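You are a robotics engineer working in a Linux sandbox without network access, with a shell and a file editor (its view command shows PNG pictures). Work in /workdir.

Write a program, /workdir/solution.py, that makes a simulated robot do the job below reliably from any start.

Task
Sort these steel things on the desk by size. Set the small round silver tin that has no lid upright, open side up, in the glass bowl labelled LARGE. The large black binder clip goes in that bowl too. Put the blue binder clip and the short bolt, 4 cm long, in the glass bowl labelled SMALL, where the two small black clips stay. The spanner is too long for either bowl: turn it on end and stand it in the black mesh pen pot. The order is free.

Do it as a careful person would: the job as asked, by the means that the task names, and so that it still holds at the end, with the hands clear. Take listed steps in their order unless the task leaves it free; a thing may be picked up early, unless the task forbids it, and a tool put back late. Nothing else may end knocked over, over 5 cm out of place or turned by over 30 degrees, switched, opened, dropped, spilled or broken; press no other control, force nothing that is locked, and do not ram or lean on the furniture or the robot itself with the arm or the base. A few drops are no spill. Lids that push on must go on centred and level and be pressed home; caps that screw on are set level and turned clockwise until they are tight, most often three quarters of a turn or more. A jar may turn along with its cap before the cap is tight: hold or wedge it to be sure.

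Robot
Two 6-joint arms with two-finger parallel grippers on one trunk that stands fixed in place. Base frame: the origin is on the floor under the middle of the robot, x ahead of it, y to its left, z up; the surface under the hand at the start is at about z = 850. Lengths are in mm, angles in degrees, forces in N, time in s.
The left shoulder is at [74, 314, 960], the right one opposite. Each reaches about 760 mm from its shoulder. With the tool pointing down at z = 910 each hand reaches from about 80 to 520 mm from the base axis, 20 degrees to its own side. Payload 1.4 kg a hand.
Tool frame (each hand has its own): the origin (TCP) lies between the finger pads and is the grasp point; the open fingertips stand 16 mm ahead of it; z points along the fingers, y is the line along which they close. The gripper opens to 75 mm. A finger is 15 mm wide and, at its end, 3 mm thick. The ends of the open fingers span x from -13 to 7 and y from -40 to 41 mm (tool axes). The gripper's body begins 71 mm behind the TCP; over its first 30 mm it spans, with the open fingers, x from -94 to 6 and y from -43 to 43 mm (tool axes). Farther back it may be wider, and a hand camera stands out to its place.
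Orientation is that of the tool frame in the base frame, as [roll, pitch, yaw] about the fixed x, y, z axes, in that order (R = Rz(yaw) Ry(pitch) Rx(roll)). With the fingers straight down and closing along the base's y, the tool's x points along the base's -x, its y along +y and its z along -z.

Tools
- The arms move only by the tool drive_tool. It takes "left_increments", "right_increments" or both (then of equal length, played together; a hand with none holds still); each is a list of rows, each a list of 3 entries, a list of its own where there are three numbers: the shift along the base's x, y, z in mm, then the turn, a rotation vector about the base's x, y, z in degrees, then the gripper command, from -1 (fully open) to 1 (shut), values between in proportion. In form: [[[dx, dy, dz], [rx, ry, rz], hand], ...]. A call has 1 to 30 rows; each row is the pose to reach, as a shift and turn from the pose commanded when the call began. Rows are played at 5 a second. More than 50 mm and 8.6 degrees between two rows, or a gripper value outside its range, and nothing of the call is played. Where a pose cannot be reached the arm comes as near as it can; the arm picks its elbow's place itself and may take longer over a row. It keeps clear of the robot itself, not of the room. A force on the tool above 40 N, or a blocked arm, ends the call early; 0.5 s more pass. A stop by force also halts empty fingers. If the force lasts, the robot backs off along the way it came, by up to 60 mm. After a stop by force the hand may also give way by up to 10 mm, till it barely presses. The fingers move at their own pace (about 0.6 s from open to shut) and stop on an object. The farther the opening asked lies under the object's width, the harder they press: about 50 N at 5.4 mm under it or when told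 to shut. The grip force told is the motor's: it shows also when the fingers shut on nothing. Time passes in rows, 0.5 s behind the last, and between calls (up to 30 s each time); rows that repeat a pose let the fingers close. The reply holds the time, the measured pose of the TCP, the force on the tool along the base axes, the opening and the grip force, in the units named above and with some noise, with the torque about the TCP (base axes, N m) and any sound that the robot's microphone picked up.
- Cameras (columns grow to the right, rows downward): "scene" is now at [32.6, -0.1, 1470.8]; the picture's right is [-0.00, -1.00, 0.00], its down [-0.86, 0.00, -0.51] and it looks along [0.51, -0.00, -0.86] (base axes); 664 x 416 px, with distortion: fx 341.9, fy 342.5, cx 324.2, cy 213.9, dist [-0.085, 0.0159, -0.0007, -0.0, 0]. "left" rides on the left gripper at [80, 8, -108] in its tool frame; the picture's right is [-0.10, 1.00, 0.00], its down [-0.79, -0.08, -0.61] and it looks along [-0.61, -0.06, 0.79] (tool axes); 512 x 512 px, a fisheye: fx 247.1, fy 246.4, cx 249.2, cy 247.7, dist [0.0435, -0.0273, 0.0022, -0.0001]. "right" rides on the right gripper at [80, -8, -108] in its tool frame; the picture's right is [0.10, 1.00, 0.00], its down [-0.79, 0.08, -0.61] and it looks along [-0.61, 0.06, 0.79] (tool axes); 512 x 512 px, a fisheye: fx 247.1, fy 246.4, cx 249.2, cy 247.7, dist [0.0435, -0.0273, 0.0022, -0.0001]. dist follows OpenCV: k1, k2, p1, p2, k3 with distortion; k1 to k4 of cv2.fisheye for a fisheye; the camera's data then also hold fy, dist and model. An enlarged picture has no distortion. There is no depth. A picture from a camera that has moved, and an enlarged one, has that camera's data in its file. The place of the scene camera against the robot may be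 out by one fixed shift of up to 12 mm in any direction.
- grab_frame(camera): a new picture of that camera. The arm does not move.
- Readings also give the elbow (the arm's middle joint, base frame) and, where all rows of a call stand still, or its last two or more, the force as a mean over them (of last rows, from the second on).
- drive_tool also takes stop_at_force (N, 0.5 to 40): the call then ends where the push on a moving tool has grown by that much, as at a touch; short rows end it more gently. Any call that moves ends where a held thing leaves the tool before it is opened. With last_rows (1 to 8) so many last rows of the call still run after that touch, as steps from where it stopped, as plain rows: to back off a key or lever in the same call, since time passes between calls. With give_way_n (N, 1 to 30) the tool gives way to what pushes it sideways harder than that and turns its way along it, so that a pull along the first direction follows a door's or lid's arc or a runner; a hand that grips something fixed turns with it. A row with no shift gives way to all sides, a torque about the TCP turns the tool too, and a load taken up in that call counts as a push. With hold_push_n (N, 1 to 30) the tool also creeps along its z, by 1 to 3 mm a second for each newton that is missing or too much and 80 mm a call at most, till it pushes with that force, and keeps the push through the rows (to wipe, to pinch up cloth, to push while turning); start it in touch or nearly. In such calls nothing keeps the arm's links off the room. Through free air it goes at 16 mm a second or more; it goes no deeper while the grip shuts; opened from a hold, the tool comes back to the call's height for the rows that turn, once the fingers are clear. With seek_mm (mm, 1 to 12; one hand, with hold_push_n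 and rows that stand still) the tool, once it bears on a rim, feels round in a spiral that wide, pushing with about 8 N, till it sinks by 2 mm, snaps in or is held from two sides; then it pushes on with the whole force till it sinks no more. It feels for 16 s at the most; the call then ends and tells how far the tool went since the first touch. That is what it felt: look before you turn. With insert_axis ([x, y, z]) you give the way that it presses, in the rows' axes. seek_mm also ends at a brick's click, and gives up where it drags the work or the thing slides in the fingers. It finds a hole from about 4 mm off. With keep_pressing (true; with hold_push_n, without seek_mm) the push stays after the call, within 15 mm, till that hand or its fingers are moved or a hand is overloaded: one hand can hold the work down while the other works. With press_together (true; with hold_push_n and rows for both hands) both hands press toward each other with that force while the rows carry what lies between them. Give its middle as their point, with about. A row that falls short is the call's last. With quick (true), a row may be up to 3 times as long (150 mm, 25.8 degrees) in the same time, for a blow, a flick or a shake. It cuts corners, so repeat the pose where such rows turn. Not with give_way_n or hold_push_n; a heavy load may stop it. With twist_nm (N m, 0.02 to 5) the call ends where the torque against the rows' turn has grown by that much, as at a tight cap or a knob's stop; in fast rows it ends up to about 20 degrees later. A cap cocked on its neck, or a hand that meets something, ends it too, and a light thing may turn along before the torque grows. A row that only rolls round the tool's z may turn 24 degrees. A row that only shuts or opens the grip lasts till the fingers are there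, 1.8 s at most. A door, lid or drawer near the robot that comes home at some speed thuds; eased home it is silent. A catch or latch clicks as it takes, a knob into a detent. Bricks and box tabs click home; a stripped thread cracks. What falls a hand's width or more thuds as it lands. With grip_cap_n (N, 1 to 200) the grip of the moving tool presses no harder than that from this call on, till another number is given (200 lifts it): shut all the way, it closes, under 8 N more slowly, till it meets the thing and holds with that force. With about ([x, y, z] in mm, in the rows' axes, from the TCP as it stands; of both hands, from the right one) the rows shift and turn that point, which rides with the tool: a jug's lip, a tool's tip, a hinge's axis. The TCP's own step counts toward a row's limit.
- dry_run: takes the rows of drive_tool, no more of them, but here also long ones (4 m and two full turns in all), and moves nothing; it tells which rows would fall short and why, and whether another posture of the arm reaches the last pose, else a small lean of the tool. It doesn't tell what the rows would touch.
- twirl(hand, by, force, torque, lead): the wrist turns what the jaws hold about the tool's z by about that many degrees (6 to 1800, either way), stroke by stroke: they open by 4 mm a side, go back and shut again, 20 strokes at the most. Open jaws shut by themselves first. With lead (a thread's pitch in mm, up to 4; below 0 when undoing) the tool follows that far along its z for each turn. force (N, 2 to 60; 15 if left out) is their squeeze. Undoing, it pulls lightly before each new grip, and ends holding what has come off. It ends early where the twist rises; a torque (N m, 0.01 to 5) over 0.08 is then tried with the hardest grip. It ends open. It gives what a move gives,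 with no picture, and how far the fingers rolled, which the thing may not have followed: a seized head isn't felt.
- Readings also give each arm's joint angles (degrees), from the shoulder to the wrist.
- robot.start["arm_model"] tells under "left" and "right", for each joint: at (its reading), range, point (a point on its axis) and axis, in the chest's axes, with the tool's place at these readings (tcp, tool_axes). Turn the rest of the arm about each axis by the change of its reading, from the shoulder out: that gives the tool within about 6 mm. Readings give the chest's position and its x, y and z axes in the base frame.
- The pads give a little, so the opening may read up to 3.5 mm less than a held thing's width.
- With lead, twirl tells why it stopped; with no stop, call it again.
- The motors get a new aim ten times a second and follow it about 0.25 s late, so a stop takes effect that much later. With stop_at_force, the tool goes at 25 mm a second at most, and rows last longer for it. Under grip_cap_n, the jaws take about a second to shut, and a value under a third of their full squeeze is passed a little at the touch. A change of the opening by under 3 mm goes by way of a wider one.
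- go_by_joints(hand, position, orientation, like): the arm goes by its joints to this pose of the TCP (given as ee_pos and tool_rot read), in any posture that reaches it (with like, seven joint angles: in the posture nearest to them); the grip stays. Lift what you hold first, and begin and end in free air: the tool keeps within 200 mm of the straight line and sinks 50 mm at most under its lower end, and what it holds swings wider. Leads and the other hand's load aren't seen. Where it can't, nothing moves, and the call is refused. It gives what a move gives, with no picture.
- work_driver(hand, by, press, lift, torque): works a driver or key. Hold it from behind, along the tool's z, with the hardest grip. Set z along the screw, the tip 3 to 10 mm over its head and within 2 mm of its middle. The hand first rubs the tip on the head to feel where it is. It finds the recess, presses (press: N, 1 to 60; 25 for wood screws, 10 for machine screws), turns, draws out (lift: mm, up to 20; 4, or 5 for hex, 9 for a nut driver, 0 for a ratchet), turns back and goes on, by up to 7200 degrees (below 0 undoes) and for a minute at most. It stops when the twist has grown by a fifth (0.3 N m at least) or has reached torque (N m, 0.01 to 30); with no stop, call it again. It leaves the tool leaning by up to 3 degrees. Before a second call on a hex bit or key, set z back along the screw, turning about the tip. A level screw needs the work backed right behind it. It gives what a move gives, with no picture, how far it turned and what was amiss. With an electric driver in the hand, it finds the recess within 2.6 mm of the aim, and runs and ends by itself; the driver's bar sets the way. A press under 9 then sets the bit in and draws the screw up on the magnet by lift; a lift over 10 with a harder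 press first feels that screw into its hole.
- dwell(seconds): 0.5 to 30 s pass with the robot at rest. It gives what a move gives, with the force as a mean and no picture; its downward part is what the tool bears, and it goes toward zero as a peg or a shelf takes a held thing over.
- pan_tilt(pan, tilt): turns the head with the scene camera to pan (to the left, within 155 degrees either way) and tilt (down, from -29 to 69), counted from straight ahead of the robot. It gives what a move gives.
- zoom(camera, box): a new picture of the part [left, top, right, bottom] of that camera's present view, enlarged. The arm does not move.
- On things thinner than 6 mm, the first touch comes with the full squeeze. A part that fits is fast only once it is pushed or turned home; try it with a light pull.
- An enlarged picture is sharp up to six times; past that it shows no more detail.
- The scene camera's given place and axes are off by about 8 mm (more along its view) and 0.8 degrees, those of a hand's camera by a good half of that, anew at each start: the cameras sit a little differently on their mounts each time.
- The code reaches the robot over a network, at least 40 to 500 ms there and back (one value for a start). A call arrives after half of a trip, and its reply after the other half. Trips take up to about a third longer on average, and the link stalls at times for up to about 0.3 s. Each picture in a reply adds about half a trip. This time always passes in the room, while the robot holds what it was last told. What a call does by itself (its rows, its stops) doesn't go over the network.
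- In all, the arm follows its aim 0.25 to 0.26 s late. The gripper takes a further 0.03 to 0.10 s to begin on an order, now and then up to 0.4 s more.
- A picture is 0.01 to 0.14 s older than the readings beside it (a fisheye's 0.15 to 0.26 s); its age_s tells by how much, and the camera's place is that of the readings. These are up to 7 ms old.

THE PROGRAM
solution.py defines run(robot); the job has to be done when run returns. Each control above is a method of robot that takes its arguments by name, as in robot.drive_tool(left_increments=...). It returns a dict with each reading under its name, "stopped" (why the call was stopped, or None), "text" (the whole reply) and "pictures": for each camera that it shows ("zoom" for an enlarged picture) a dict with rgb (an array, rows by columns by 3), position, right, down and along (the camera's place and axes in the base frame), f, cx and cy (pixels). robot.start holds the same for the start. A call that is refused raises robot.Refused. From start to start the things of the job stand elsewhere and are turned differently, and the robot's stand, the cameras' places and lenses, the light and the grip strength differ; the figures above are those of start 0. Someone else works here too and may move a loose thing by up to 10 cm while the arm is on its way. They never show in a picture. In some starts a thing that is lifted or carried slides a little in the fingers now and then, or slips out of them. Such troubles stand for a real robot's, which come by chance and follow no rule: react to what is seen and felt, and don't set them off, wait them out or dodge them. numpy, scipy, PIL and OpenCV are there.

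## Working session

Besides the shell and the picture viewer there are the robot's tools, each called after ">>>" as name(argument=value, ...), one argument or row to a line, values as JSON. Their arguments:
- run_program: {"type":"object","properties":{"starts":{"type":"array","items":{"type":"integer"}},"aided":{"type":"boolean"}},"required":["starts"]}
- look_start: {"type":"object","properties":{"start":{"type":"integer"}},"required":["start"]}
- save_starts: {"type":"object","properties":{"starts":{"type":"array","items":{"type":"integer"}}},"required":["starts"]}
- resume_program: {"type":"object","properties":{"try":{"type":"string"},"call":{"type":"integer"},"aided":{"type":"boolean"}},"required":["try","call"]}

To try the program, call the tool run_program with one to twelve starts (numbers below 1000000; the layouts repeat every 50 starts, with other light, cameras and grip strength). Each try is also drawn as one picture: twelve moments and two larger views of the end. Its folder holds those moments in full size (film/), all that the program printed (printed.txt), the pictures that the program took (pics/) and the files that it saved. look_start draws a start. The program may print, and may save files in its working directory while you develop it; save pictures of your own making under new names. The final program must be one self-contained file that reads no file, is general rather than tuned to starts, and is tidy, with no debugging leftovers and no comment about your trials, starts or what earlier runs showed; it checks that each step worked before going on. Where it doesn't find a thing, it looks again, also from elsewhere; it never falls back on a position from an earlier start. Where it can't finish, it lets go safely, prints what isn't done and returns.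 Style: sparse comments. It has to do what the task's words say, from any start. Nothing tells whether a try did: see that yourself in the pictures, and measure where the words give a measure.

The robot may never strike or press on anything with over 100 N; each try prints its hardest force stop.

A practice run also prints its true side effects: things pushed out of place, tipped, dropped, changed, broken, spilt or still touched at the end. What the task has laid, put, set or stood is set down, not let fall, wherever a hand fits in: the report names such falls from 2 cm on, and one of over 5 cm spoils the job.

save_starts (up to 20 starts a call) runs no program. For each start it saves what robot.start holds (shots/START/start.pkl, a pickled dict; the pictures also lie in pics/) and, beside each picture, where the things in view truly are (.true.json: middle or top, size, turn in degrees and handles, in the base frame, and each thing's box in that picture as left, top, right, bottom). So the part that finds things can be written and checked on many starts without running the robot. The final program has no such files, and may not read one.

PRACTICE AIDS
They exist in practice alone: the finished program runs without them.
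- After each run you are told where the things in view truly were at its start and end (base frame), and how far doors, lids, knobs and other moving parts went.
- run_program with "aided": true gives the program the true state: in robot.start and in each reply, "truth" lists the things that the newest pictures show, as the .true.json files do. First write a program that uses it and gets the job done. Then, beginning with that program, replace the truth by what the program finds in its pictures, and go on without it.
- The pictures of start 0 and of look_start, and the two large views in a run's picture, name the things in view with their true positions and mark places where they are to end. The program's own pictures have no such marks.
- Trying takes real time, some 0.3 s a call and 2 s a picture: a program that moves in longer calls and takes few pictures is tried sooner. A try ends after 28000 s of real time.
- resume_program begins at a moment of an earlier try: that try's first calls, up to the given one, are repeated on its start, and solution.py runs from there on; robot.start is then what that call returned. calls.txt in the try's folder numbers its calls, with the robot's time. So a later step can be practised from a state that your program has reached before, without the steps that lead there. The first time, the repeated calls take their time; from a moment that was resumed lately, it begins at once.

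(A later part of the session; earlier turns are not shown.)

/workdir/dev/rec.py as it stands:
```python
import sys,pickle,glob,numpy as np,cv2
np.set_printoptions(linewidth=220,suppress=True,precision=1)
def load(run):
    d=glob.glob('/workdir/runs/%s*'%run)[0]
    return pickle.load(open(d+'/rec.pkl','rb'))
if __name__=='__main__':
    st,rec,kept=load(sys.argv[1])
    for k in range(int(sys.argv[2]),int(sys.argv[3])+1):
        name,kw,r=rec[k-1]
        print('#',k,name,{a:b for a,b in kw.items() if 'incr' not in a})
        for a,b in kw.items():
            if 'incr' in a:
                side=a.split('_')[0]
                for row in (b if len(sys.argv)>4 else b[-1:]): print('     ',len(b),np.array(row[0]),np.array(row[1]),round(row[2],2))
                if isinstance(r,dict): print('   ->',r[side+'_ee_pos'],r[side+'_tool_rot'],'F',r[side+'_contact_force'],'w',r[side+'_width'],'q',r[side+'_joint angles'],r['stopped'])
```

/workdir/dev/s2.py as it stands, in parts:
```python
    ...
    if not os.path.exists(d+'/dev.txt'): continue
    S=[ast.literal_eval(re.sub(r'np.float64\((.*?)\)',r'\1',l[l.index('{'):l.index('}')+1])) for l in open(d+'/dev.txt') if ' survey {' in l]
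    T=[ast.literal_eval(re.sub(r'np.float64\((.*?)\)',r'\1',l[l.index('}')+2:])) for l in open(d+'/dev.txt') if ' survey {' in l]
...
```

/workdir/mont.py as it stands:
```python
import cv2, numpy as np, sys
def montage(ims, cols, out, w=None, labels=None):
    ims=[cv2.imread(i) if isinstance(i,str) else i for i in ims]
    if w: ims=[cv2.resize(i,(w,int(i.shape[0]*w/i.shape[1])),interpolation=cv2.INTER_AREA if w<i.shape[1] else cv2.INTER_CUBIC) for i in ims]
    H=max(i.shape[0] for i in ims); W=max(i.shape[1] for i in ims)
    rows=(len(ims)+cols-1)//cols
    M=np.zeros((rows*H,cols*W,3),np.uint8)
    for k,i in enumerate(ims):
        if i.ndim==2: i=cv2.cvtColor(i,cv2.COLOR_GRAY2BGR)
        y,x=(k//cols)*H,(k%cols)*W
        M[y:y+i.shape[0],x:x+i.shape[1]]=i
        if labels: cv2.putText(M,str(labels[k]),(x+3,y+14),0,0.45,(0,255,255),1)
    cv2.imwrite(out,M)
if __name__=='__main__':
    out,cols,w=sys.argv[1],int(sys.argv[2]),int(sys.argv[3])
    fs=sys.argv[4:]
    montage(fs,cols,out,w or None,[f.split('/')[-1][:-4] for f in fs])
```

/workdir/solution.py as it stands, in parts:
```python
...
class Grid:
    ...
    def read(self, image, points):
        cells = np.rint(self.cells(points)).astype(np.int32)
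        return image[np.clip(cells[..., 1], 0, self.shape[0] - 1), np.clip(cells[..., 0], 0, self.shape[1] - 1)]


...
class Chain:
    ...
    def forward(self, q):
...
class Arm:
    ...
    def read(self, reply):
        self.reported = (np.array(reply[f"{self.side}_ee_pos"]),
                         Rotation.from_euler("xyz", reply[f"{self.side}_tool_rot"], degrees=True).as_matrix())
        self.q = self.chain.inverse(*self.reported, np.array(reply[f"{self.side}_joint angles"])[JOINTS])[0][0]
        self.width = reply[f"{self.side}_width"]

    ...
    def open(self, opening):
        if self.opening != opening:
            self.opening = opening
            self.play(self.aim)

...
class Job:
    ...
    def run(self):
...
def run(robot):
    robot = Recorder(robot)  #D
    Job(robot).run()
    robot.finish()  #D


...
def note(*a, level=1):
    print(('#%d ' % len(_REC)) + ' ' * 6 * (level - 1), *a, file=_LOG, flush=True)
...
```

```bash
cd /workdir; P=runs/027_start47/pics; python3 mont.py v/a.png 3 640 $P/086_zoom.png $P/097_zoom.png $P/109_zoom.png $P/089_left.png $P/101_left.png $P/113_left.png $P/077_zoom.png $P/144_zoom.png runs/027_start47/film/05_143s.png
```

```text
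(no output)
```

View /workdir/v/a.png

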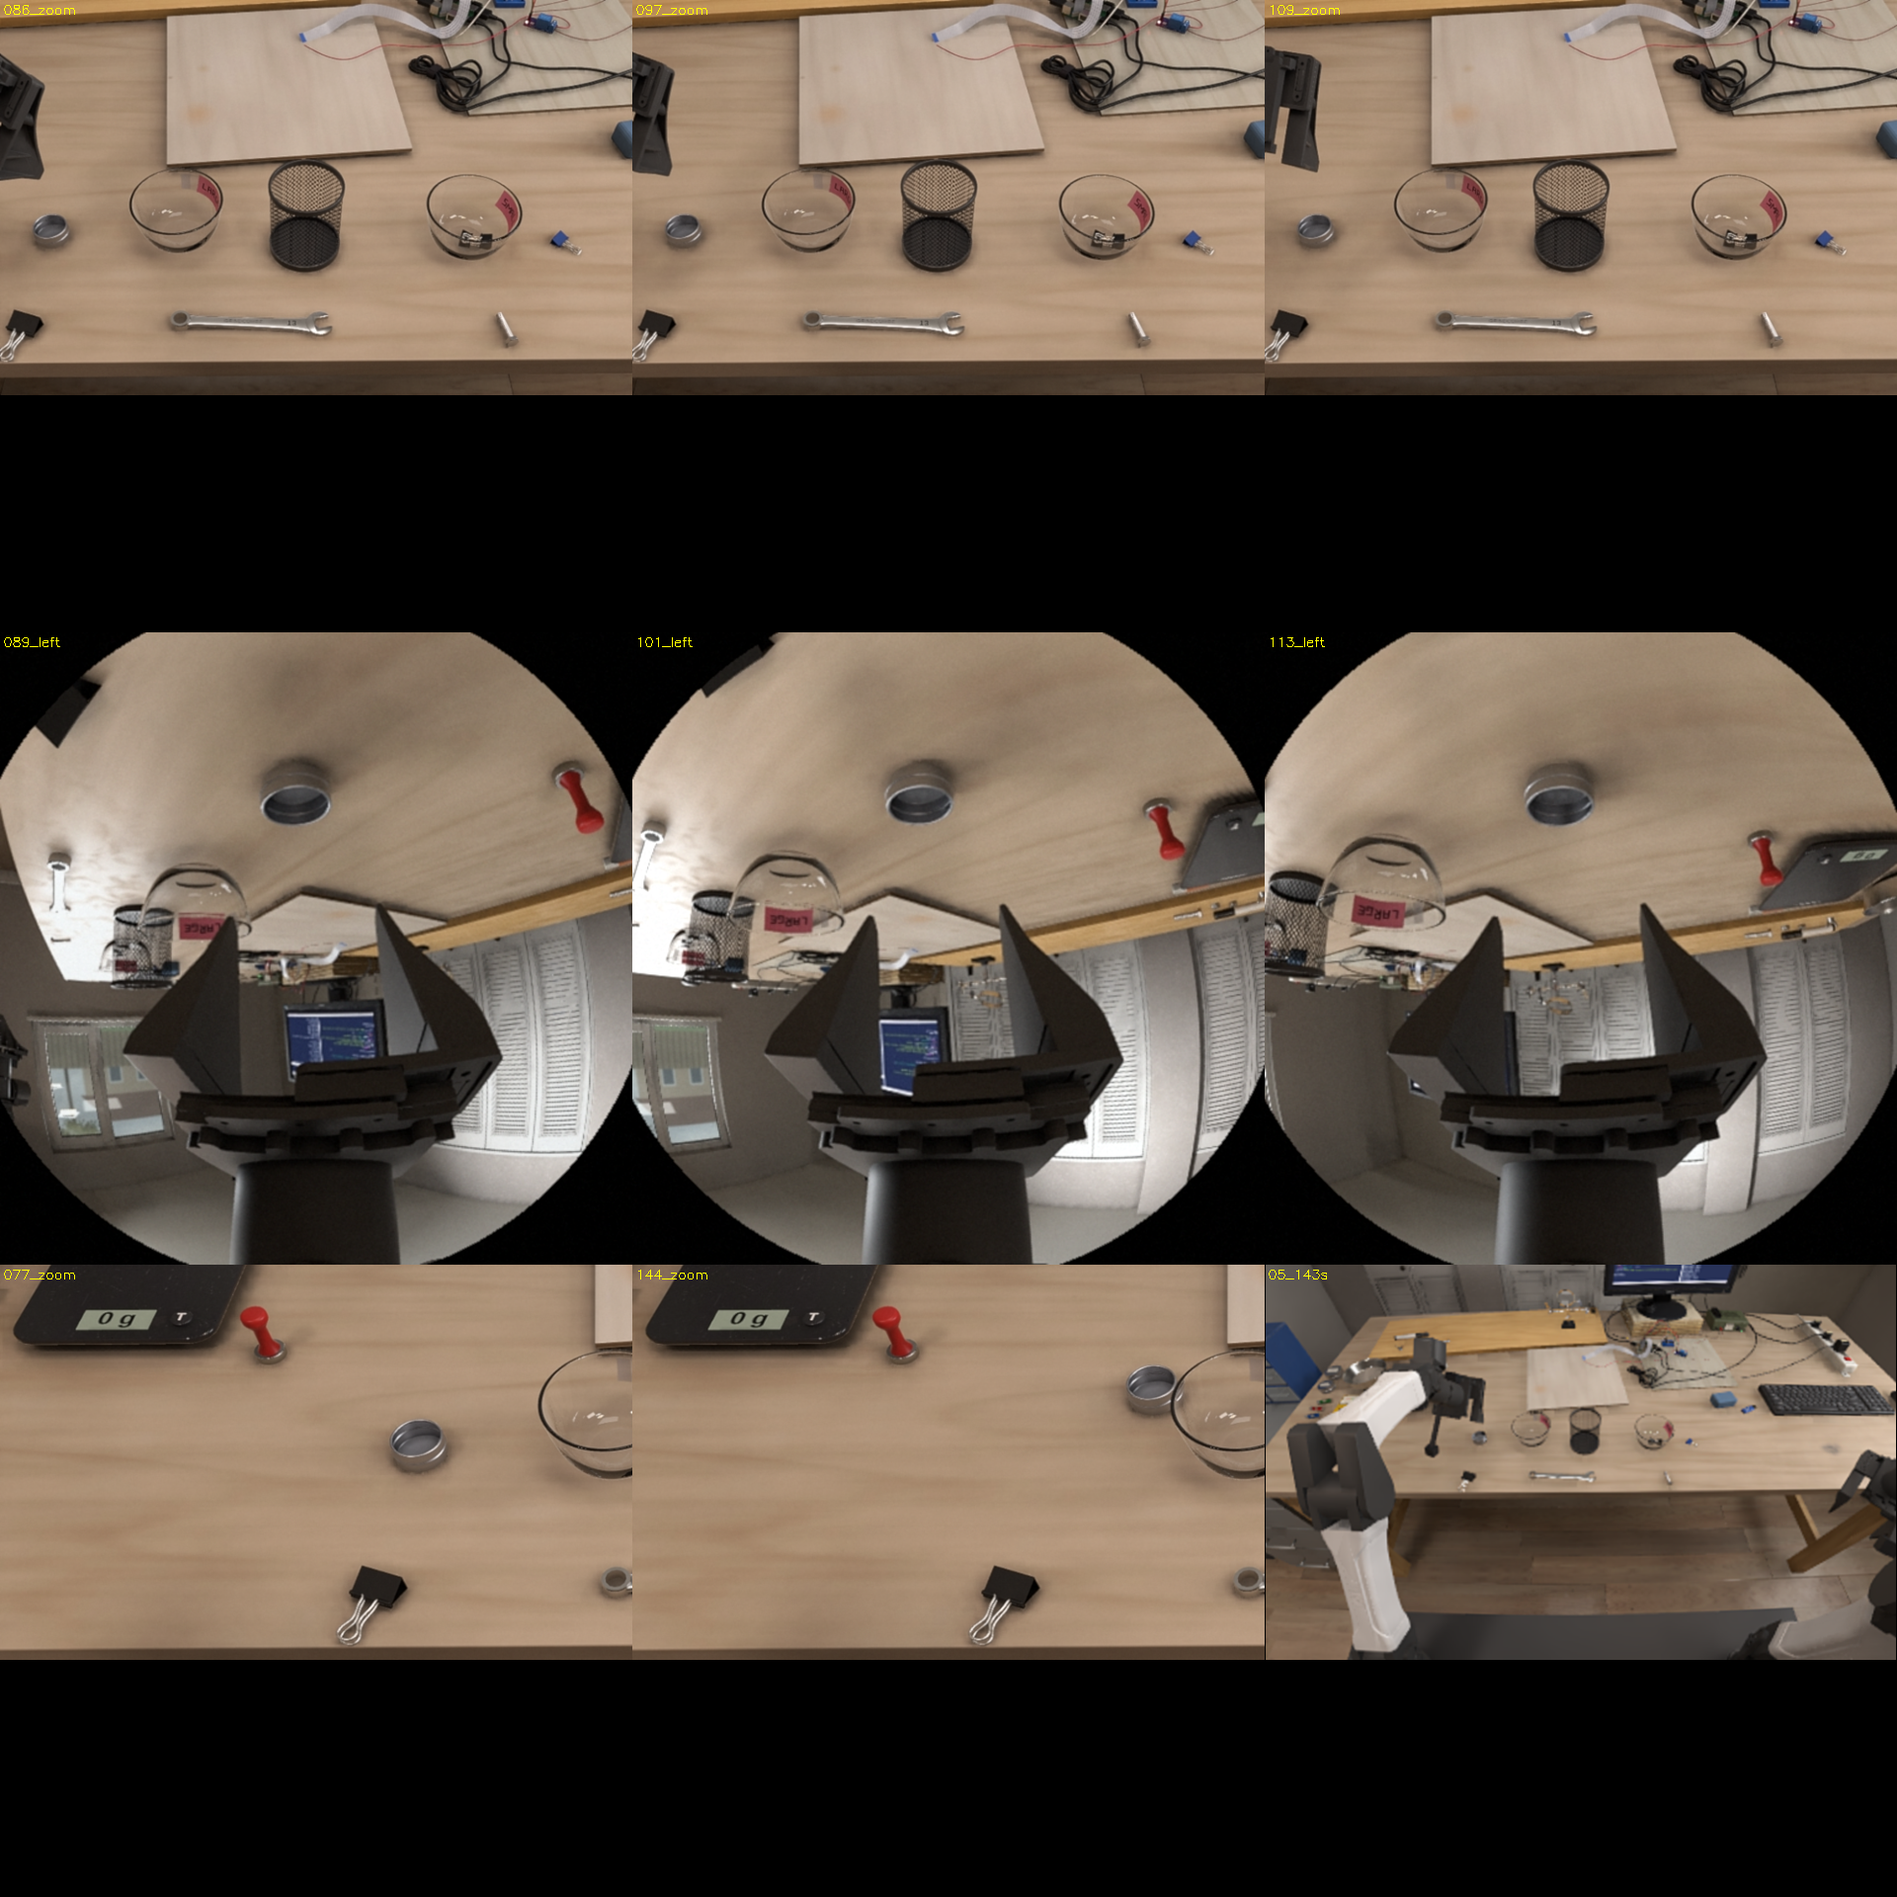

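```bash
cd /workdir; cat dev/same.py; echo ----; cat dev/same2.py; echo ----; cat dev/devhead.py; echo ---; cat build.py; ls shots | tr '\n' ' '; cat runs/027_start47/pics/089_left.json
```

```text
"""same RUN: feeds the recorded replies to the present solution.py; tells the largest difference in the rows"""
import sys,types,os,cv2,numpy as np
from rec import load
st,rec,kept=load(sys.argv[1]); del kept
os.makedirs('/tmp/rp',exist_ok=True); src=open('/workdir/solution.py').read(); os.chdir('/tmp/rp')
m=types.ModuleType('sol'); sys.modules['sol']=m; exec(compile(src,'sol','exec'),m.__dict__)
class End(BaseException): pass
class Fake:
    class Refused(Exception): pass
    start=st; n=0; worst=(0,0)
    def __getattr__(s,name):
        if name.startswith('__'): raise AttributeError(name)
        def call(**k):
            if s.n>=len(rec): raise End
            nm,kw,r=rec[s.n]; s.n+=1
            if nm!=name or kw.keys()!=k.keys(): print('diverged at',s.n,nm,name); raise End
            for a in k:
                if 'incr' in a: s.worst=max(s.worst,(float(np.abs(np.subtract(k[a][-1][0],kw[a][-1][0])).max()),s.n))
            if isinstance(r,str): raise s.Refused(r)
            r=dict(r); r['pictures']={a:{**p,'rgb':cv2.imdecode(p['rgb'],-1)} for a,p in r['pictures'].items()}
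            return r
        return call
fake=Fake(); m.keep=lambda *a:None
try: m.Job(fake).run()
except End: pass
print('replayed',fake.n,'of',len(rec),'worst',fake.worst)
----
"""same RUN: feeds the recorded replies to the present solution.py; tells the largest difference in the rows"""
import sys,types,os,cv2,numpy as np
from rec import load
st,rec,kept=load(sys.argv[1]); del kept
os.makedirs('/tmp/rp',exist_ok=True); src=open('/workdir/solution.py').read(); os.chdir('/tmp/rp')
m=types.ModuleType('sol'); sys.modules['sol']=m; exec(compile(src,'sol','exec'),m.__dict__)
class End(BaseException): pass
class Fake:
    class Refused(Exception): pass
    start=st; n=0; worst=(0,0)
    def __getattr__(s,name):
        if name.startswith('__'): raise AttributeError(name)
        def call(**k):
            if s.n>=len(rec): raise End
            nm,kw,r=rec[s.n]; s.n+=1
            if nm!=name or kw.keys()!=k.keys(): print('diverged at',s.n,nm,name); raise End
            for a in k:
                if 'incr' in a: s.worst=max(s.worst,(float(np.abs(np.subtract(k[a][-1][0],kw[a][-1][0])).max()),s.n))
            if isinstance(r,str): raise s.Refused(r)
            r=dict(r); r['pictures']={a:{**p,'rgb':cv2.imdecode(p['rgb'],-1)} for a,p in r['pictures'].items()}
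            return r
        return call
fake=Fake(); m.keep=lambda *a:None
_p=m.Job.plan
def plan(s,thing):
    if thing.kind=="bolt":
        print("edge",s.desk.edge,"depth",s.desk.depth(thing.at),thing.yaw)
        for g in m.plan_grasps(s.arms["right"],thing,s.desk.obstacles()): print(m.describe(g), m.snagging(s.desk,g.p[None],g.R[None],np.array([g.opening])))
        r=_p(s,thing); print("->",m.describe(r[1])); raise End
    return _p(s,thing)
m.Job.plan=plan
try: m.Job(fake).run()
except End: pass
print('replayed',fake.n,'of',len(rec),'worst',fake.worst)
----


# ---- development only
import pickle, time, traceback, os
_LOG = open('dev.txt', 'w'); _KEPT = []; _REC = []; _T0 = time.process_time()
np.set_printoptions(linewidth=200, suppress=True, precision=1)
def note(*a, level=1):
    print(('#%d ' % len(_REC)) + ' ' * 6 * (level - 1), *a, file=_LOG, flush=True)
def describe(m):
    a = Rotation.from_matrix(m.R @ DOWNWARD).as_euler('ZXY', degrees=True)
    return 'c%.0f ypr(%.0f %.0f %.0f) o%.0f' % (m.cost, a[0], -a[2], a[1], m.opening) + (' gap%.0f' % m.gap if hasattr(m, 'gap') else '') + (' ' + str(np.array(m.info)) if hasattr(m, 'info') else '')
def keep(tag, view, *more):
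    v = copy.copy(view); v.rgb = cv2.imencode('.png', np.clip(view.rgb + 0.0, 0, 255).round().astype(np.uint8))[1]; v.bright = None; v.blind = np.packbits(v.blind > 0)
    _KEPT.append((tag, len(_REC), vars(v), [vars(m) if isinstance(m, Thing) else None for m in more]))
def truth_check(job):
    note('survey', {k: v.at[:2].round().tolist() for k, v in job.desk.vessels.items()}, {k: (v.at[:2].round().tolist(), round(float(v.yaw)), round(v.score, 2)) for k, v in job.desk.things.items()})
class Recorder:
    def __init__(s, robot):
        s.r = robot; s.start = robot.start; s.Refused = robot.Refused
        import builtins
        def pr(*a, **k):
            builtins.print(*a, **k)
            if 'file' not in k: builtins.print('#%d !!' % len(_REC), *a, file=_LOG, flush=True)
        globals()['print'] = pr
    def __getattr__(s, name):
        def call(**k):
            try: r = getattr(s.r, name)(**k)
            except s.Refused as e:
                _REC.append((name, k, str(e))); raise
            c = {a: b for a, b in r.items() if a != 'pictures'}
            c['pictures'] = {a: {**p, 'rgb': cv2.imencode('.png', p['rgb'])[1]} for a, p in r.get('pictures', {}).items()}
            _REC.append((name, k, c)); return r
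        return call
    def finish(s):
        note('cpu', round(time.process_time() - _T0), 'clock', [r[2].get('clock') for r in _REC if isinstance(r[2], dict) and 'clock' in r[2]][-1])
        pickle.dump((s.start, _REC, _KEPT), open('rec.pkl', 'wb'))
_run = run
def run(robot):
    try: _run(robot)
    except Exception:
        note(traceback.format_exc()); pickle.dump((robot.start, _REC, _KEPT), open('rec.pkl', 'wb')); raise
---
import glob,sys,re
s=''.join(open(f).read() for f in sorted(glob.glob('/workdir/src/p*.py')))
if 'final' in sys.argv: s=''.join(l for l in s.splitlines(True) if not l.rstrip().endswith('#D'))
else: s+=open('/workdir/dev/devhead.py').read()
if 'drop' in sys.argv:
    kinds=[a.replace('_',' ') for a in sys.argv[sys.argv.index('drop')+2:]]
    s+='\nDROP_LOW = %s\nDROP_KINDS = %s\n'%(sys.argv[sys.argv.index('drop')+1], kinds or 'list(GOALS)')+open('/workdir/dev/drophook.py').read()
compile(s,'solution.py','exec'); open('/workdir/solution.py','w').write(s); print(len(s.splitlines()),'lines')
0 1 10 11 12 13 14 15 16 17 18 19 2 3 4 5 6 7 8 9 {"position": [538.9, 377.3, 974.8], "right": [0.7527, 0.6575, 0.0319], "down": [0.1309, -0.1969, 0.9716], "along": [0.6452, -0.7272, -0.2343], "f": 247.1, "cx": 249.2, "cy": 247.7, "fy": 246.4, "dist": [0.0435, -0.0273, 0.0022, -0.0001], "model": "fisheye", "age_s": 0.231}
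```

```bash
cd /workdir; cat src/p2_vision.py
```

```text
# ---------------------------------------------------------------- vision

class View:
    """A picture with its camera; blind marks the pixels that do not show the room."""

    def __init__(self, picture):
        self.rgb = picture["rgb"]
        self.eye = np.array(picture["position"], float)
        axes = np.column_stack([picture["right"], picture["down"], picture["along"]])
        self.axes = Rotation.from_matrix(axes).as_matrix()
        self.focal = np.array([picture["f"], picture.get("fy", picture["f"])], float)
        self.middle = np.array([picture["cx"], picture["cy"]], float)
        self.lens = np.array(picture.get("dist", np.zeros(5)), float)
        self.fisheye = picture.get("model") == "fisheye"
        self.bright = np.log(self.rgb.mean(2, dtype=np.float32) + 8)
        self.blind = np.zeros(self.bright.shape, np.uint8)
        if self.fisheye:
            inside = np.zeros_like(self.blind)
            fill_hull(inside, np.argwhere(blur(self.bright, 2) > np.log(40))[:, ::-1], 1)
            self.blind[grow(inside == 0, 6)] = 1

    def moved(self, error, pivot=None):
        """The same picture with its camera shifted by error[:3] and turned by error[3:]."""
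        pivot = self.eye if pivot is None else pivot
        other, rotation = copy.copy(self), turn(error[3:])
        other.eye, other.axes = pivot + error[:3] + rotation @ (self.eye - pivot), rotation @ self.axes
        return other

    def project(self, points):
        local, k = (points - self.eye) @ self.axes, self.lens
        if self.fisheye:
            radius = np.hypot(local[..., 0], local[..., 1]) + 1e-9
            angle = np.arctan2(radius, local[..., 2])
            a2 = np.minimum(angle, 1.25) ** 2
            bent = angle * (1 + a2 * (k[0] + a2 * (k[1] + a2 * (k[2] + a2 * k[3]))))
            flat = local[..., :2] * (bent / radius)[..., None]
        else:
            flat = local[..., :2] / np.maximum(local[..., 2:], 1e-3)
            if k.any():
                r2 = np.minimum((flat ** 2).sum(-1, keepdims=True), 2.5)
                flat = flat * (1 + r2 * (k[0] + r2 * k[1]) + 2 * (flat @ k[3:1:-1])[..., None]) + r2 * k[3:1:-1]
        return flat * self.focal + self.middle

    def hide(self, hulls, margin):
        mask = np.zeros_like(self.blind)
        for points in hulls:
            dense = np.vstack([points, (points[:, None] + points[None]).reshape(-1, 3) / 2])
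            dense = dense[unit(dense - self.eye) @ self.axes[:, 2] > 0.2]
            if len(dense):
                fill_hull(mask, self.project(dense), 1)
        self.blind = self.blind | grow(mask, margin)

    def shows(self, pixels):
        return map_coordinates(self.blind, [pixels[..., 1], pixels[..., 0]], order=0, cval=1) == 0

    def flatten(self, grid, height=DESK):
        """The picture laid onto a level plane, and where that is valid."""
        points = grid.points(height)
        pixels = self.project(points).astype(np.float32)
        shrink = grid.step * self.focal[0] / np.linalg.norm(points.mean((0, 1)) - self.eye)
        source = self.rgb.astype(np.float32)
        rgb = cv2.remap(blur(source, 0.35 * shrink) if shrink > 1.3 else source, pixels, None, cv2.INTER_LINEAR)
        valid = cv2.remap(self.blind, pixels, None, cv2.INTER_NEAREST, borderValue=1) == 0
        return rgb, ~grow(~valid, 1) & (unit(points - self.eye)[..., 2] < -0.2)


def smooth_over(image, weight, sigma):
    """A wide blur that leaves out the pixels without weight."""
    size, shrink = weight.shape[::-1], max(1.0, sigma / 3)
    small = tuple(max(2, int(n / shrink)) for n in size)
    stack = np.dstack([image * (weight[..., None] if image.ndim == 3 else weight), weight]).astype(np.float32)
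    stack = blur(cv2.resize(stack, small, interpolation=cv2.INTER_AREA), sigma / shrink)
    mean = image[weight > 0].mean(0) if weight.any() else 0
    return cv2.resize((stack[..., :-1] + 1e-3 * mean) / (stack[..., -1:] + 1e-3), size).astype(np.float32)


def edge_field(image, floor):
    """Edge strength and direction, the same for light on dark as for dark on light."""
    gx, gy = (cv2.Sobel(image, cv2.CV_32F, *order, scale=0.125) for order in ((1, 0), (0, 1)))
    return np.dstack([gx * gx - gy * gy, 2 * gx * gy]) / (gx * gx + gy * gy + floor ** 2)[..., None]


class Plan:
    """A top view that tells how each pixel stands out from the wood around it."""

    def __init__(self, grid, rgb, valid, eye):
        self.grid, self.rgb, self.valid, self.eye = grid, rgb, valid, eye
        log = np.log(rgb + 6)
        self.bright = log.mean(2)
        tone = np.dstack([self.bright, blur(log[..., 2] - log[..., 0], 0.6 / grid.step),
                          blur(log[..., 0] - log[..., 1], 0.6 / grid.step)])
        warm = valid & (tone[..., 1] <= np.percentile(tone[valid][:, 1], 60)) if valid.any() else ~valid
        wood = np.median(tone[warm], 0)
        for limit in (0.13, 0.08, 0.07):
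            off = np.abs(tone - wood)
            wood = smooth_over(tone, valid & (off[..., 0] < 0.45) & (off[..., 1:].max(2) < limit), 14 / grid.step)
        light, cool, red = np.moveaxis(tone - wood, 2, 0)
        dark = np.clip((-light - 0.4) / 0.35, 0, 1)
        grey = np.maximum(np.clip((cool - 0.05) / 0.1, 0, 1), np.clip((light - 0.15) / 0.15, 0, 1))
        blue = np.clip((cool + red - 0.28) / 0.14, 0, 1) * np.clip((cool - 0.42) / 0.16, 0, 1)
        self.layers = {"dark": dark * (1 - blue), "blue": blue, "pink": np.clip((red - 0.2) / 0.1, 0, 1),
                       "steel": grey * (1 - blue) * np.clip((light + 1.2) / 0.3, 0, 1)}
        self.layers["any"] = np.maximum.reduce([dark, grey, self.layers["pink"]])

    def exclude(self, hulls, margin):
        self.valid = self.valid & ~grow(self.grid.cover(cast(h, self.eye) for h in hulls), margin / self.grid.step)


def stencil(thing, eye, step):
    """Masks of how the thing looks from eye on a raster centred on it."""
    shape = SHAPES[thing.kind]
    flat = [[cast(thing.placed(points), eye) for points in group]
            for group in (shape.parts, shape.wires, shape.faces, shape.holes)]
    reach = np.abs(np.vstack(sum(flat, []))[:, :2] - thing.at[:2]).max(0) + 9
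    grid = Grid.around(thing.at, reach, step)
    body, face, hole = (grid.cover(flat[k]) for k in (0, 2, 3))
    wire = np.zeros(grid.shape, np.uint8)
    cv2.polylines(wire, [np.round(grid.cells(w) * 16).astype(np.int32) for w in flat[1]], False, 1,
                  max(1, round(1.2 / step)), shift=4)
    wire = (wire > 0) & ~body
    beside = cv2.distanceTransform(np.uint8(~body), cv2.DIST_L2, 3) * step * ~(grow(wire, 2 / step) | hole)
    border, margin = (beside > 1.2) & (beside < 3.6), (beside >= 3.6) & (beside < 8)
    edges = edge_field(blur(np.float32(body) + face, max(0.7, 0.6 / step)), 0.15 * step) * ~hole[..., None]
    return body & ~hole, border, margin, wire, edges.astype(np.float32)


def match(plan, kind, centre, shift, yaws):
    """The best fit of a thing's outline within shift of centre, over the given headings."""
    grid, shape = plan.grid, SHAPES[kind]
    slant = np.linalg.norm((centre - plan.eye)[:2]) / (plan.eye[2] - DESK - shape.height)
    reach = int((1.15 * shape.reach + (slant + 0.6) * shape.height + shift + 12) / grid.step)
    middle = np.rint(grid.cells(centre)).astype(int)
    window = np.float32([[1, 0, reach - middle[0]], [0, 1, reach - middle[1]]])

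    def crop(image):
        return cv2.warpAffine(np.float32(image), window, (2 * reach + 1,) * 2, flags=cv2.INTER_NEAREST)

    valid = crop(plan.valid)
    colour, anything = crop(plan.layers[shape.colour]) * valid, crop(plan.layers["any"]) * valid
    edges = edge_field(blur(crop(plan.bright), max(0.7, 0.5 / grid.step)), 0.04 * grid.step)
    edges = np.float32(edges * ~grow(valid == 0, 2)[..., None])
    span, best = int(np.ceil(shift / grid.step)), Thing(kind, centre, 0.0, -1.0)

    def total(image, mask):
        rows, columns = mask.shape[0] // 2 + span, mask.shape[1] // 2 + span
        part = image[reach - rows:reach + rows + 1, reach - columns:reach + columns + 1]
        return cv2.matchTemplate(part, np.float32(mask), cv2.TM_CCORR)

    for yaw in yaws:
        body, border, margin, wire, outline = stencil(Thing(kind, grid.place(middle), yaw), plan.eye, grid.step)
        if max(body.shape) // 2 + span > reach:
            continue
        seen = total(valid, body) / body.sum()
        score = total(colour, body) / body.sum() + total(edges, outline) / np.linalg.norm(outline, axis=2).sum()
        score /= np.maximum(seen, 0.7)
        for layer, ring in ((colour, border), (anything, margin)):
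            score -= total(layer, ring) / np.maximum(total(valid, ring), 0.3 * ring.sum())
        if wire.any():
            score += 0.4 * total(anything + 0.3 * (1 - valid), wire) / wire.sum() - 0.25
        _, top, _, cell = cv2.minMaxLoc(score / 2)
        if top > best.score:
            best = Thing(kind, grid.place(middle + np.array(cell) - span), yaw, top)
            best.seen = seen[cell[1], cell[0]]
    return best


def headings(kind, around=0.0, span=180.0, fineness=1.0):
    if kind == "tin":
        return [0.0]
    step = fineness * 150 / SHAPES[kind].reach
    count = int(np.ceil(span / step))
    return around + np.arange(-count, count + (span < 180)) * span / count


def search(plan, kind, back):
    """Likely places of a thing in a plan, up to x = back."""
    shape, step = SHAPES[kind], plan.grid.step
    area = stencil(Thing(kind, DESK * UP), 1e4 * UP, 1.0)[0].sum()
    mask = ((plan.layers[shape.colour] > 0.5) & plan.valid).astype(np.uint8)
    _, labels, stats, _ = cv2.connectedComponentsWithStats(cv2.morphologyEx(mask, cv2.MORPH_CLOSE, np.ones((5, 5))))
    found = []
    for label, (left, top, width, height, size) in enumerate(stats[1:], 1):
        centre = plan.grid.place([left + width / 2, top + height / 2])
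        if 0.2 * area < size * step ** 2 < area + 4500 and max(width, height) * step < 300 and centre[0] < back:
            spare = max(width, height) * step / 2 - (shape.reach if kind == "spanner" else 0)
            thing = match(plan, kind, centre, abs(spare) + 12, headings(kind, fineness=2))
            covered = grow(plan.grid.cover(cast(hull, plan.eye) for hull in thing.hulls()), 3 / step)
            thing.stray = ((labels == label) & ~covered).sum() * step ** 2 / area  #D
            if shape.colour != "steel":
                thing.score -= 0.5 * min(((labels == label) & ~covered).sum() * step ** 2 / area, 1)
            found.append(thing)
    return found


def rim_points(view, vessel, reach, count=90):
    """Where the dark line of a rim lies: model points, pixels, normals, and the share in view."""
    radius, height, width = RIMS[vessel.kind]
    points = circle(vessel.at + height * UP, radius, count)
    pixels = view.project(points)
    tangent = unit(np.roll(pixels, -1, 0) - np.roll(pixels, 1, 0))
    normal = tangent[:, ::-1] * [1, -1]
    scale = view.focal[0] / np.linalg.norm(points.mean(0) - view.eye)
    line, reach = max(width * scale, 1.6), max(reach * scale, 1.5)
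    flank = int(round(2 * line))
    offsets = np.arange(-int(2 * reach) - flank - 1, int(2 * reach) + flank + 2) / 2
    probes = pixels[:, None] + offsets[:, None] * normal[:, None]
    profile = np.mean([map_coordinates(view.bright, np.moveaxis(probes + k * tangent[:, None], 2, 0)[::-1],
                                       order=1, mode="nearest") for k in (-1, 0, 1)], 0)
    profile = gaussian_filter1d(profile, line / 2, axis=1)
    before, after = profile[:, :-2 * flank], profile[:, 2 * flank:]
    depth = 0.6 * np.minimum(before, after) + 0.2 * (before + after) - profile[:, flank:-flank]
    peak = depth[:, 1:-1].argmax(1) + 1
    a, b, c = (depth[np.arange(count), peak + k] for k in (-1, 0, 1))
    offset = offsets[flank + peak] + 0.25 * np.clip((a - c) / (a - 2 * b + c - 1e-9), -1, 1)
    visible = view.shows(probes[:, [0, len(offsets) // 2, -1]]).all(1) & (view.eye[2] > points[0, 2] + 10)
    good = visible & (b > 0.12) & (b >= np.maximum(a, c))
    return points[good], (pixels + offset[:, None] * normal)[good], normal[good] / scale, visible.mean()


def fit_rim(view, vessel, reaches=(8, 4, 2, 2)):
    """The vessel moved onto its rim in the picture; its score is the share of the visible rim found."""
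    vessel = Thing(vessel.kind, vessel.at)
    for reach in reaches:
        points, pixels, normals, vessel.seen = rim_points(view, vessel, reach)
        if len(points) < 10:
            vessel.score = 0.0
            return vessel
        centre = vessel.at + RIMS[vessel.kind][1] * UP

        def misfit(x):
            moved = points + [x[0], x[1], 0] + (points - centre) * x[2] / 50
            return np.append(((view.project(moved) - pixels) * normals).sum(1), x * [0.02, 0.02, 0.5])

        fit = least_squares(misfit, np.zeros(3), loss="cauchy", f_scale=reach / 4)
        vessel.at = vessel.at + [*fit.x[:2], 0]
        vessel.score = (np.abs(fit.fun[:-3]) < 1.2).sum() / (90 * vessel.seen)
    return vessel


def find_rims(plan, kind, count):
    """Candidate places of a kind of vessel, from the round dark lines in a plan."""
    radius, height, width = RIMS[kind]
    step, zoom = plan.grid.step, (plan.eye[2] - DESK) / (plan.eye[2] - DESK - height)
    size = 2 * int(width * zoom / step) + 3
    lines = np.minimum(cv2.morphologyEx(plan.bright, cv2.MORPH_BLACKHAT, np.ones((size, size))), 0.5) * plan.valid
    rows, columns = np.indices((2 * int((radius * zoom + 14) / step) + 1,) * 2)
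    distance = np.hypot(rows - rows.mean(), columns - columns.mean()) * step
    votes = np.full(lines.shape, -1, np.float32)
    for stretch in (0.955, 0.97, 0.985, 1.0, 1.015, 1.03, 1.045):
        off = distance - radius * zoom * stretch
        ring, outside = np.abs(off) < 1.2, np.abs(off - 6) < 1.5
        votes = np.maximum(votes, cv2.filter2D(lines, -1, np.float32(ring / ring.sum() - outside / outside.sum())))
    found = []
    for _ in range(count):
        cell = cv2.minMaxLoc(votes)[3]
        cv2.circle(votes, cell, int(25 / step), -1, -1)
        found.append(Thing(kind, cast(plan.grid.place(cell), plan.eye, DESK + height) - height * UP))
    return found


def grain(bright, mask, scale):
    """Band-passed brightness with its contrast evened out."""
    mask = mask.astype(np.float32)
    near, far = (blur(bright * mask, s) / (blur(mask, s) + 1e-4) for s in (scale, 3.5 * scale))
    detail = (near - far) * mask
    return detail / np.sqrt(blur(detail * detail, 4 * scale) + 0.006 ** 2)


def stitch(tiles):
    """Joins enlarged pictures of one camera into a single view that looks straight down."""
    grid, total, weight = Grid((240, -640), (840, 640), 0.7), 0, 0
    for tile in tiles:
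        rgb, valid = tile.flatten(grid)
        share = np.minimum(cv2.distanceTransform(valid.astype(np.uint8), cv2.DIST_L2, 3), 40) ** 2
        total, weight = total + rgb * share[..., None], weight + share
    eye = tiles[0].eye
    focal, (column, row) = (eye[2] - DESK) / grid.step, grid.cells(eye)
    view = View({"rgb": total / (weight[..., None] + 1e-6), "position": eye, "right": (1, 0, 0), "down": (0, -1, 0),
                 "along": (0, 0, -1), "f": focal, "fy": -focal, "cx": column, "cy": row})
    view.blind[weight == 0] = 1
    return view


def level(view, vessels):
    """The error in the camera's height and tilt, from the known sizes of the rims."""
    x = np.zeros(3 + 2 * len(vessels))

    def unpack(x):
        return np.array([0, 0, x[0], x[1], x[2], 0]), np.pad(x[3:].reshape(-1, 2), ((0, 0), (0, 1)))

    for reach in (5, 3, 2, 1.5):
        error, shifts = unpack(x)
        rims = [rim_points(view.moved(error), Thing(vessel.kind, vessel.at + shift), reach, 180)
                for vessel, shift in zip(vessels, shifts)]

        def misfit(trial):
            error, moved = unpack(trial)
            camera = view.moved(error)
            parts = [((camera.project(points + shift) - pixels) * normals).sum(1)
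                     for (points, pixels, normals, _), shift in zip(rims, moved - shifts)]
            return np.concatenate(parts + [trial[:3] * [0.01, 0.15, 0.15]])

        x = least_squares(misfit, x, loss="cauchy", f_scale=reach / 5).x
    return unpack(x)[0]


def front_edge(plan, vessels):
    """The line x = offset + slope * y of the desk's front edge."""
    points = plan.grid.points()
    x, y = points[0, :, 0], points[:, 0, 1]
    step = gaussian_filter1d(plan.bright, 1.5 / plan.grid.step, axis=1, order=1)
    step *= ~grow(~plan.valid, 8) & (x < min(v.at[0] for v in vessels) - 50)
    rows, best = np.flatnonzero(np.abs(y) < 400)[::4], (-1.0, 0.0, 0.0)
    for slope in np.linspace(-0.06, 0.06, 41):
        columns = np.rint(np.arange(len(x)) + slope * y[rows, None] / plan.grid.step).astype(int)
        profile = np.median(step[rows[:, None], np.clip(columns, 0, len(x) - 1)], 0)
        best = max(best, (profile.max(), x[profile.argmax()], slope))
    return best[1:]


class Atlas:
    """The desk as the scene camera sees it, against which the hand cameras are placed."""

    def __init__(self, plan, depth, vessels):
        self.plan, self.vessels, self.bright = plan, vessels, blur(plan.bright, 0.8)
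        self.usable = plan.valid & (depth > -8) & (plan.grid.points()[..., 0] < max(v.at[0] for v in vessels) + 50)
        self.bare = self.usable & ~grow((blur(plan.layers["any"], 1.0) > 0.4) & (depth > 8), 5)

    def overlay(self, view, step, known):
        """The map and the picture on one raster, and where each is fit for comparing."""
        centre = view.eye + view.axes[:, 2] * [80, 80, 0]
        grid = Grid.around(centre, min(300, 2 * (view.eye[2] - DESK)), step)
        points = grid.points()
        rgb, seen = view.flatten(grid)
        seen &= (unit(points - view.eye)[..., 2] < -0.42) & (rgb.min(2) < 250)
        cells = self.plan.grid.cells(points).astype(np.float32)
        known = cv2.remap(np.uint8(known), cells, None, cv2.INTER_NEAREST) > 0
        for mask, eye in ((seen, view.eye), (known, self.plan.eye)):
            mask &= ~grow(grid.cover(cast(hull, eye) for v in self.vessels for hull in v.hulls()), 6 / step)
        return points, cv2.remap(self.bright, cells, None, cv2.INTER_LINEAR), known, np.log(rgb + 6).mean(2), seen

    def locate(self, views, shift=60, step=4):
        """The views, each shifted to where it fits the map best, the best first."""
        fits, span = [], int(shift / step)
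        for view in views:
            _, mapped, known, pictured, seen = self.overlay(view, step, self.usable)
            a, b = np.pad(grain(mapped, known, 1.2), span), grain(pictured, seen, 1.2)
            overlap = cv2.matchTemplate(np.pad(known, span).astype(np.float32), seen.astype(np.float32), cv2.TM_CCORR)
            _, top, _, cell = cv2.minMaxLoc(cv2.matchTemplate(a, b, cv2.TM_CCORR) / np.sqrt(overlap + 500))
            fits.append((top, view.moved(np.pad((np.array(cell) - span) * float(step), (0, 4)))))
        return [view for _, view in sorted(fits, key=lambda fit: -fit[0])]

    def register(self, view, step=2):
        """The view moved onto the map by wood grain and rims, the information on its pose, and the fit."""
        for scale, reach in ((4, 6), (3, 5), (2, 4), (1.4, 3), (1, 2), (1, 1.5), (1, 1.5)):
            points, mapped, known, pictured, seen = self.overlay(view, step, self.usable if scale > 1.5 else self.bare)
            both = known & seen
            a, b = grain(mapped, both, scale), grain(pictured, both, scale)
            inner = ~grow(~both, 1)
            if inner.sum() < 800:
                return view, None, 0.0
            rays = points[inner] - view.eye
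            motion = np.concatenate([np.broadcast_to(np.eye(3), (len(rays), 3, 3)),
                                     np.radians(np.cross(np.eye(3), rays[:, None]))], 1)
            motion = motion[..., :2] - motion[..., 2:] * (rays[:, :2] / rays[:, 2:])[:, None]
            slope = (motion @ np.dstack(np.gradient((a + b) / (2 * step))[::-1])[inner][..., None])[..., 0]
            weight = 1 / (1 + 4 * blur((b - a) ** 2, 3 * scale)[inner]) ** 2 / (1.8 * scale ** 2)
            rims = [rim_points(view, vessel, reach, 60)[:3] for vessel in self.vessels]
            rim, pixels, normals = (np.vstack(part) for part in zip(*rims))
            off = [((view.moved(e).project(rim) - pixels) * normals).sum(1) for e in np.eye(7, 6, -1) * 0.01]
            slope = np.vstack([slope, (np.column_stack(off[1:]) - off[0][:, None]) / 0.01])
            weight = np.append(weight, 1.5 / (1 + (3 * off[0] / reach) ** 2))
            information = slope.T @ (slope * weight[:, None]) + 0.01 * np.eye(6)
            view = view.moved(np.linalg.solve(information, slope.T @ (weight * np.append((b - a)[inner], -off[0]))))
        return view, information, np.corrcoef(a[inner], b[inner])[0, 1]
```

```bash
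cd /workdir; cat dev/rec.py; cat > dev/picreplay.py <<'EOF'
"""picreplay FINALRUN DEVRUN_OF_SAME_START [last picture]: feeds a final run's pictures to the dev build"""
import sys,types,os,cv2,json,glob,numpy as np
from rec import load
from scipy.spatial.transform import Rotation
st,rec,kept=load(sys.argv[2]); del kept,rec
last=int(sys.argv[3]) if len(sys.argv)>3 else 9999
pics=[f for f in sorted(glob.glob('/workdir/runs/%s/pics/*.png'%sys.argv[1])) if 0<int(os.path.basename(f)[:3])<=last]
os.makedirs('/tmp/rp',exist_ok=True); src=open('/workdir/solution.py').read(); os.chdir('/tmp/rp')
m=types.ModuleType('sol'); sys.modules['sol']=m; exec(compile(src,'sol','exec'),m.__dict__)
class End(BaseException): pass
def pic(f):
    d=json.load(open(f[:-3]+'json')); d['rgb']=cv2.imread(f)[...,::-1].copy(); return d
class Fake:
    class Refused(Exception): pass
    start=st
    def __init__(s): s.r={k:v for k,v in st.items() if k!='pictures'}; s.r['stopped']=None
    def setq(s,side,q):
        arm=job.arms[side]; p,R=arm.chain.forward(q)[:2]
        s.r[side+'_ee_pos']=p[0].tolist(); s.r[side+'_tool_rot']=Rotation.from_matrix(R[0]).as_euler('xyz',degrees=True).tolist()
        j=np.array(s.r[side+'_joint angles']); j[m.JOINTS]=q; s.r[side+'_joint angles']=j.tolist()
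    def drive_tool(s,**k):
        side='left' if 'left_increments' in k else 'right'; arm=job.arms[side]
        row=k[side+'_increments'][-1]; p,R=arm.chain.forward(arm.aim)[:2]
        q=sys._getframe(1).f_locals['part'][-1]
        s.setq(side,q); s.r[side+'_width']=arm.opening
        return s.r
    def dwell(s,**k): return s.r
    def pan_tilt(s,**k): return s.r
    def nxt(s,name):
        if not pics: raise End
        f=pics.pop(0)
        if name not in os.path.basename(f): print('diverged',f,name); raise End
        m.note('pic',os.path.basename(f)) if name!='zoom' else 0
        return {**s.r,'pictures':{name:pic(f)}}
    def grab_frame(s,camera): return s.nxt(camera)
    def zoom(s,**k): return s.nxt('zoom')
fake=Fake(); job=m.Job(fake)
if len(sys.argv)>4: exec(open('/workdir/dev/'+sys.argv[4]).read())
try: job.run()
except End: pass
import pickle; pickle.dump((st,[],m._KEPT),open('/tmp/rp/rec.pkl','wb'))
EOF
python3 dev/picreplay.py 027_start47 028_start47 145; grep -v -e search -e '   lower' /tmp/rp/dev.txt | sed "s/np.float64//g; s/'//g" | cut -c1-220
```

```text
import sys,pickle,glob,numpy as np,cv2
np.set_printoptions(linewidth=220,suppress=True,precision=1)
def load(run):
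    d=glob.glob('/workdir/runs/%s*'%run)[0]
    return pickle.load(open(d+'/rec.pkl','rb'))
if __name__=='__main__':
    st,rec,kept=load(sys.argv[1])
    for k in range(int(sys.argv[2]),int(sys.argv[3])+1):
        name,kw,r=rec[k-1]
        print('#',k,name,{a:b for a,b in kw.items() if 'incr' not in a})
        for a,b in kw.items():
            if 'incr' in a:
                side=a.split('_')[0]
                for row in (b if len(sys.argv)>4 else b[-1:]): print('     ',len(b),np.array(row[0]),np.array(row[1]),round(row[2],2))
                if isinstance(r,dict): print('   ->',r[side+'_ee_pos'],r[side+'_tool_rot'],'F',r[side+'_contact_force'],'w',r[side+'_width'],'q',r[side+'_joint angles'],r['stopped'])
diverged /workdir/runs/027_start47/pics/085_left.png zoom
#0  pic 008_scene.png
#0  survey {left: [623.0, 119.0], right: [611.0, -213.0], pot: [601.0, -26.0]} {tin: ([616.0, 270.0], 0, 0.63), large clip: ([486.0, 275.0], 161, 0.81), blue clip: ([606.0, -322.0], -132, 0.64), spanner: ([489.0, 32.0], 
#0  pic 020_left.png
#0    look left 0.92 [-13.   -6.7  12.2] [-3.3 -4.4  0.8]
#0          refit 1 1 [-0.  -0.2 -0.2 -4.   0.1  0.9 -1.9 -0.7  5.6 -1.2  0.7 -1.6  0.  -0.1 -0.   0.   0.1  0.4  0.8]
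#0          rest [ 0. -0.  0.]
#0  pic 024_left.png
#0    look left 0.85 [ 1.9 -3.8  0.4] [-0.  -0.5 -0.2]
#0          refit 2 2 [ 0.2 -0.2 -0.3 -4.2  0.   0.8 -1.4 -3.4  4.9 -0.7  3.5 -1.6 -0.2  0.2 -0.1  0.1  0.1  0.4  0.8]
#0          rest [ 0. -0. -0.]
#0  pic 030_left.png
#0    look left 0.93 [-0.4 -3.2  0.1] [-0.5 -0.8 -0.4]
#0          refit 3 5 [-0.1 -0.8 -0.6 -3.4  0.   0.4 -2.8 -5.5  6.  -0.3  2.1  3.4  0.2  0.5 -0.1  0.   0.1  0.5  0.5]
#0          rest [ 0.1 -0.3 -0.1]
#0  pic 034_left.png
#0    look left 0.79 [-0.9  0.7 -1. ] [-0.2  0.2 -0.2]
#0          refit 4 7 [-0.2 -0.9 -0.3 -4.1 -0.1  0.4 -1.1 -5.7  6.7  0.4  2.4  1.   0.2  0.3 -0.1  0.1  0.1  0.5  0.4]
#0          rest [-0.1 -0.2 -0.3]
#0  pic 038_left.png
#0    look left 0.9 [-1.2 -0.6  0.4] [-0.1 -0.2 -0.2]
#0          refit 5 9 [-0.2 -1.  -0.2 -4.2 -0.1  0.3 -1.8 -6.1  6.6  0.6  2.4  0.4  0.2  0.4 -0.1  0.1  0.1  0.4  0.6]
#0          rest [-0.4 -0.4  0.3]
#0    tips [[1.2, 3.1], [1.6, 1.8]]
#0          refit 5 11 [-0.3 -1.  -0.1 -4.2 -0.1  0.2 -3.  -5.7  7.6  0.8  1.9  2.2  0.2  0.4 -0.2  0.1  0.1  0.4  0.8]
#0  pic 041_left.png
#0    look left 0.91 [1.1 0.2 0. ] [-0.1  0.2 -0.1]
#0          refit 6 10 [-0.1 -0.8 -0.1 -4.4 -0.1  0.3 -2.9 -5.   7.8  0.8  1.8  2.1  0.2  0.5 -0.2  0.1  0.1  0.5  0.8]
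#0          rest [ 0.4 -0.  -0.3]
#0    rim left [-0.1 -0. ] 0.83 1.0
#0    inspect left 0.07 0.0
#0  pic 047_right.png
#0    look right 0.96 [-1.4 -6.1  9.2] [ 0.9 -0.3 -0.4]
#0          refit 1 1 [-0.1 -0.1 -0.   0.1 -0.4  0.5  0.1 -4.2  5.1 -0.3 -1.4 -1.5 -0.  -0.   0.   0.1  0.1  0.4  0.8]
#0          rest [ 0. -0.  0.]
#0  pic 051_right.png
#0    look right 0.9 [0.3 1.5 0.8] [-0.1  0.9  0.5]
#0          refit 2 5 [ 0.5 -0.3 -0.   1.5 -0.1  0.9  1.  -3.5  4.1 -1.5 -0.8 -1.  -0.1 -0.5  0.   0.   0.1  0.4  0.7]
#0          rest [-0.2  0.2  0.2]
#0  pic 057_right.png
#0    look right 0.93 [-2.9  2.6 -2. ] [-0.3 -0.7 -0.1]
#0          refit 3 6 [ 0.2 -0.2  0.2  1.   0.1  0.5 -2.3 -2.4  4.3  0.  -1.5  1.8 -0.3 -0.6  0.1  0.   0.2  0.4  0.8]
#0          rest [-0.2  0.1  0.2]
#0  pic 062_right.png
#0    look right 0.94 [0.5 0.5 0.8] [0.2 0.2 0.1]
#0          refit 4 7 [ 0.3 -0.3  0.2  1.3  0.   0.7 -1.8 -2.   4.  -0.3 -1.4  2.  -0.3 -0.6  0.1 -0.   0.1  0.4  0.4]
#0          rest [-0.1  0.1  0.2]
#0  pic 066_right.png
#0    look right 0.93 [ 1.2 -0.4  2.3] [ 0.1 -0.4  0.1]
#0          refit 5 8 [ 0.5 -0.3 -0.2  1.3  0.1  0.9 -1.1 -3.6  7.6 -0.1 -1.2  2.3 -0.4 -0.6  0.1  0.1  0.1  0.4  0.5]
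#0          rest [-0.   0.   0.1]
#0    tips [[1.4, 0.7], [-0.1, 0.1]]
#0          refit 5 8 [ 0.5 -0.3 -0.2  1.3  0.1  1.  -1.  -3.7  7.6 -0.  -1.5  2.3 -0.4 -0.6 -0.   0.1  0.1  0.4  0.5]
#0  pic 069_right.png
#0    look right 0.77 [1.3 0.6 1.2] [0.5 0.3 0.2]
#0          refit 6 12 [ 0.7 -0.5  0.1  1.   0.2  1.2  0.2 -3.9  7.6  0.1 -1.2  1.6 -0.3 -0.5 -0.   0.1  0.1  0.4  0.8]
#0          rest [ 0.6  0.2 -0.1]
#0    rim right [-0.2  0.2] 0.91 1.0
#0    inspect right 0.17 408.0
#0    empty 0
```

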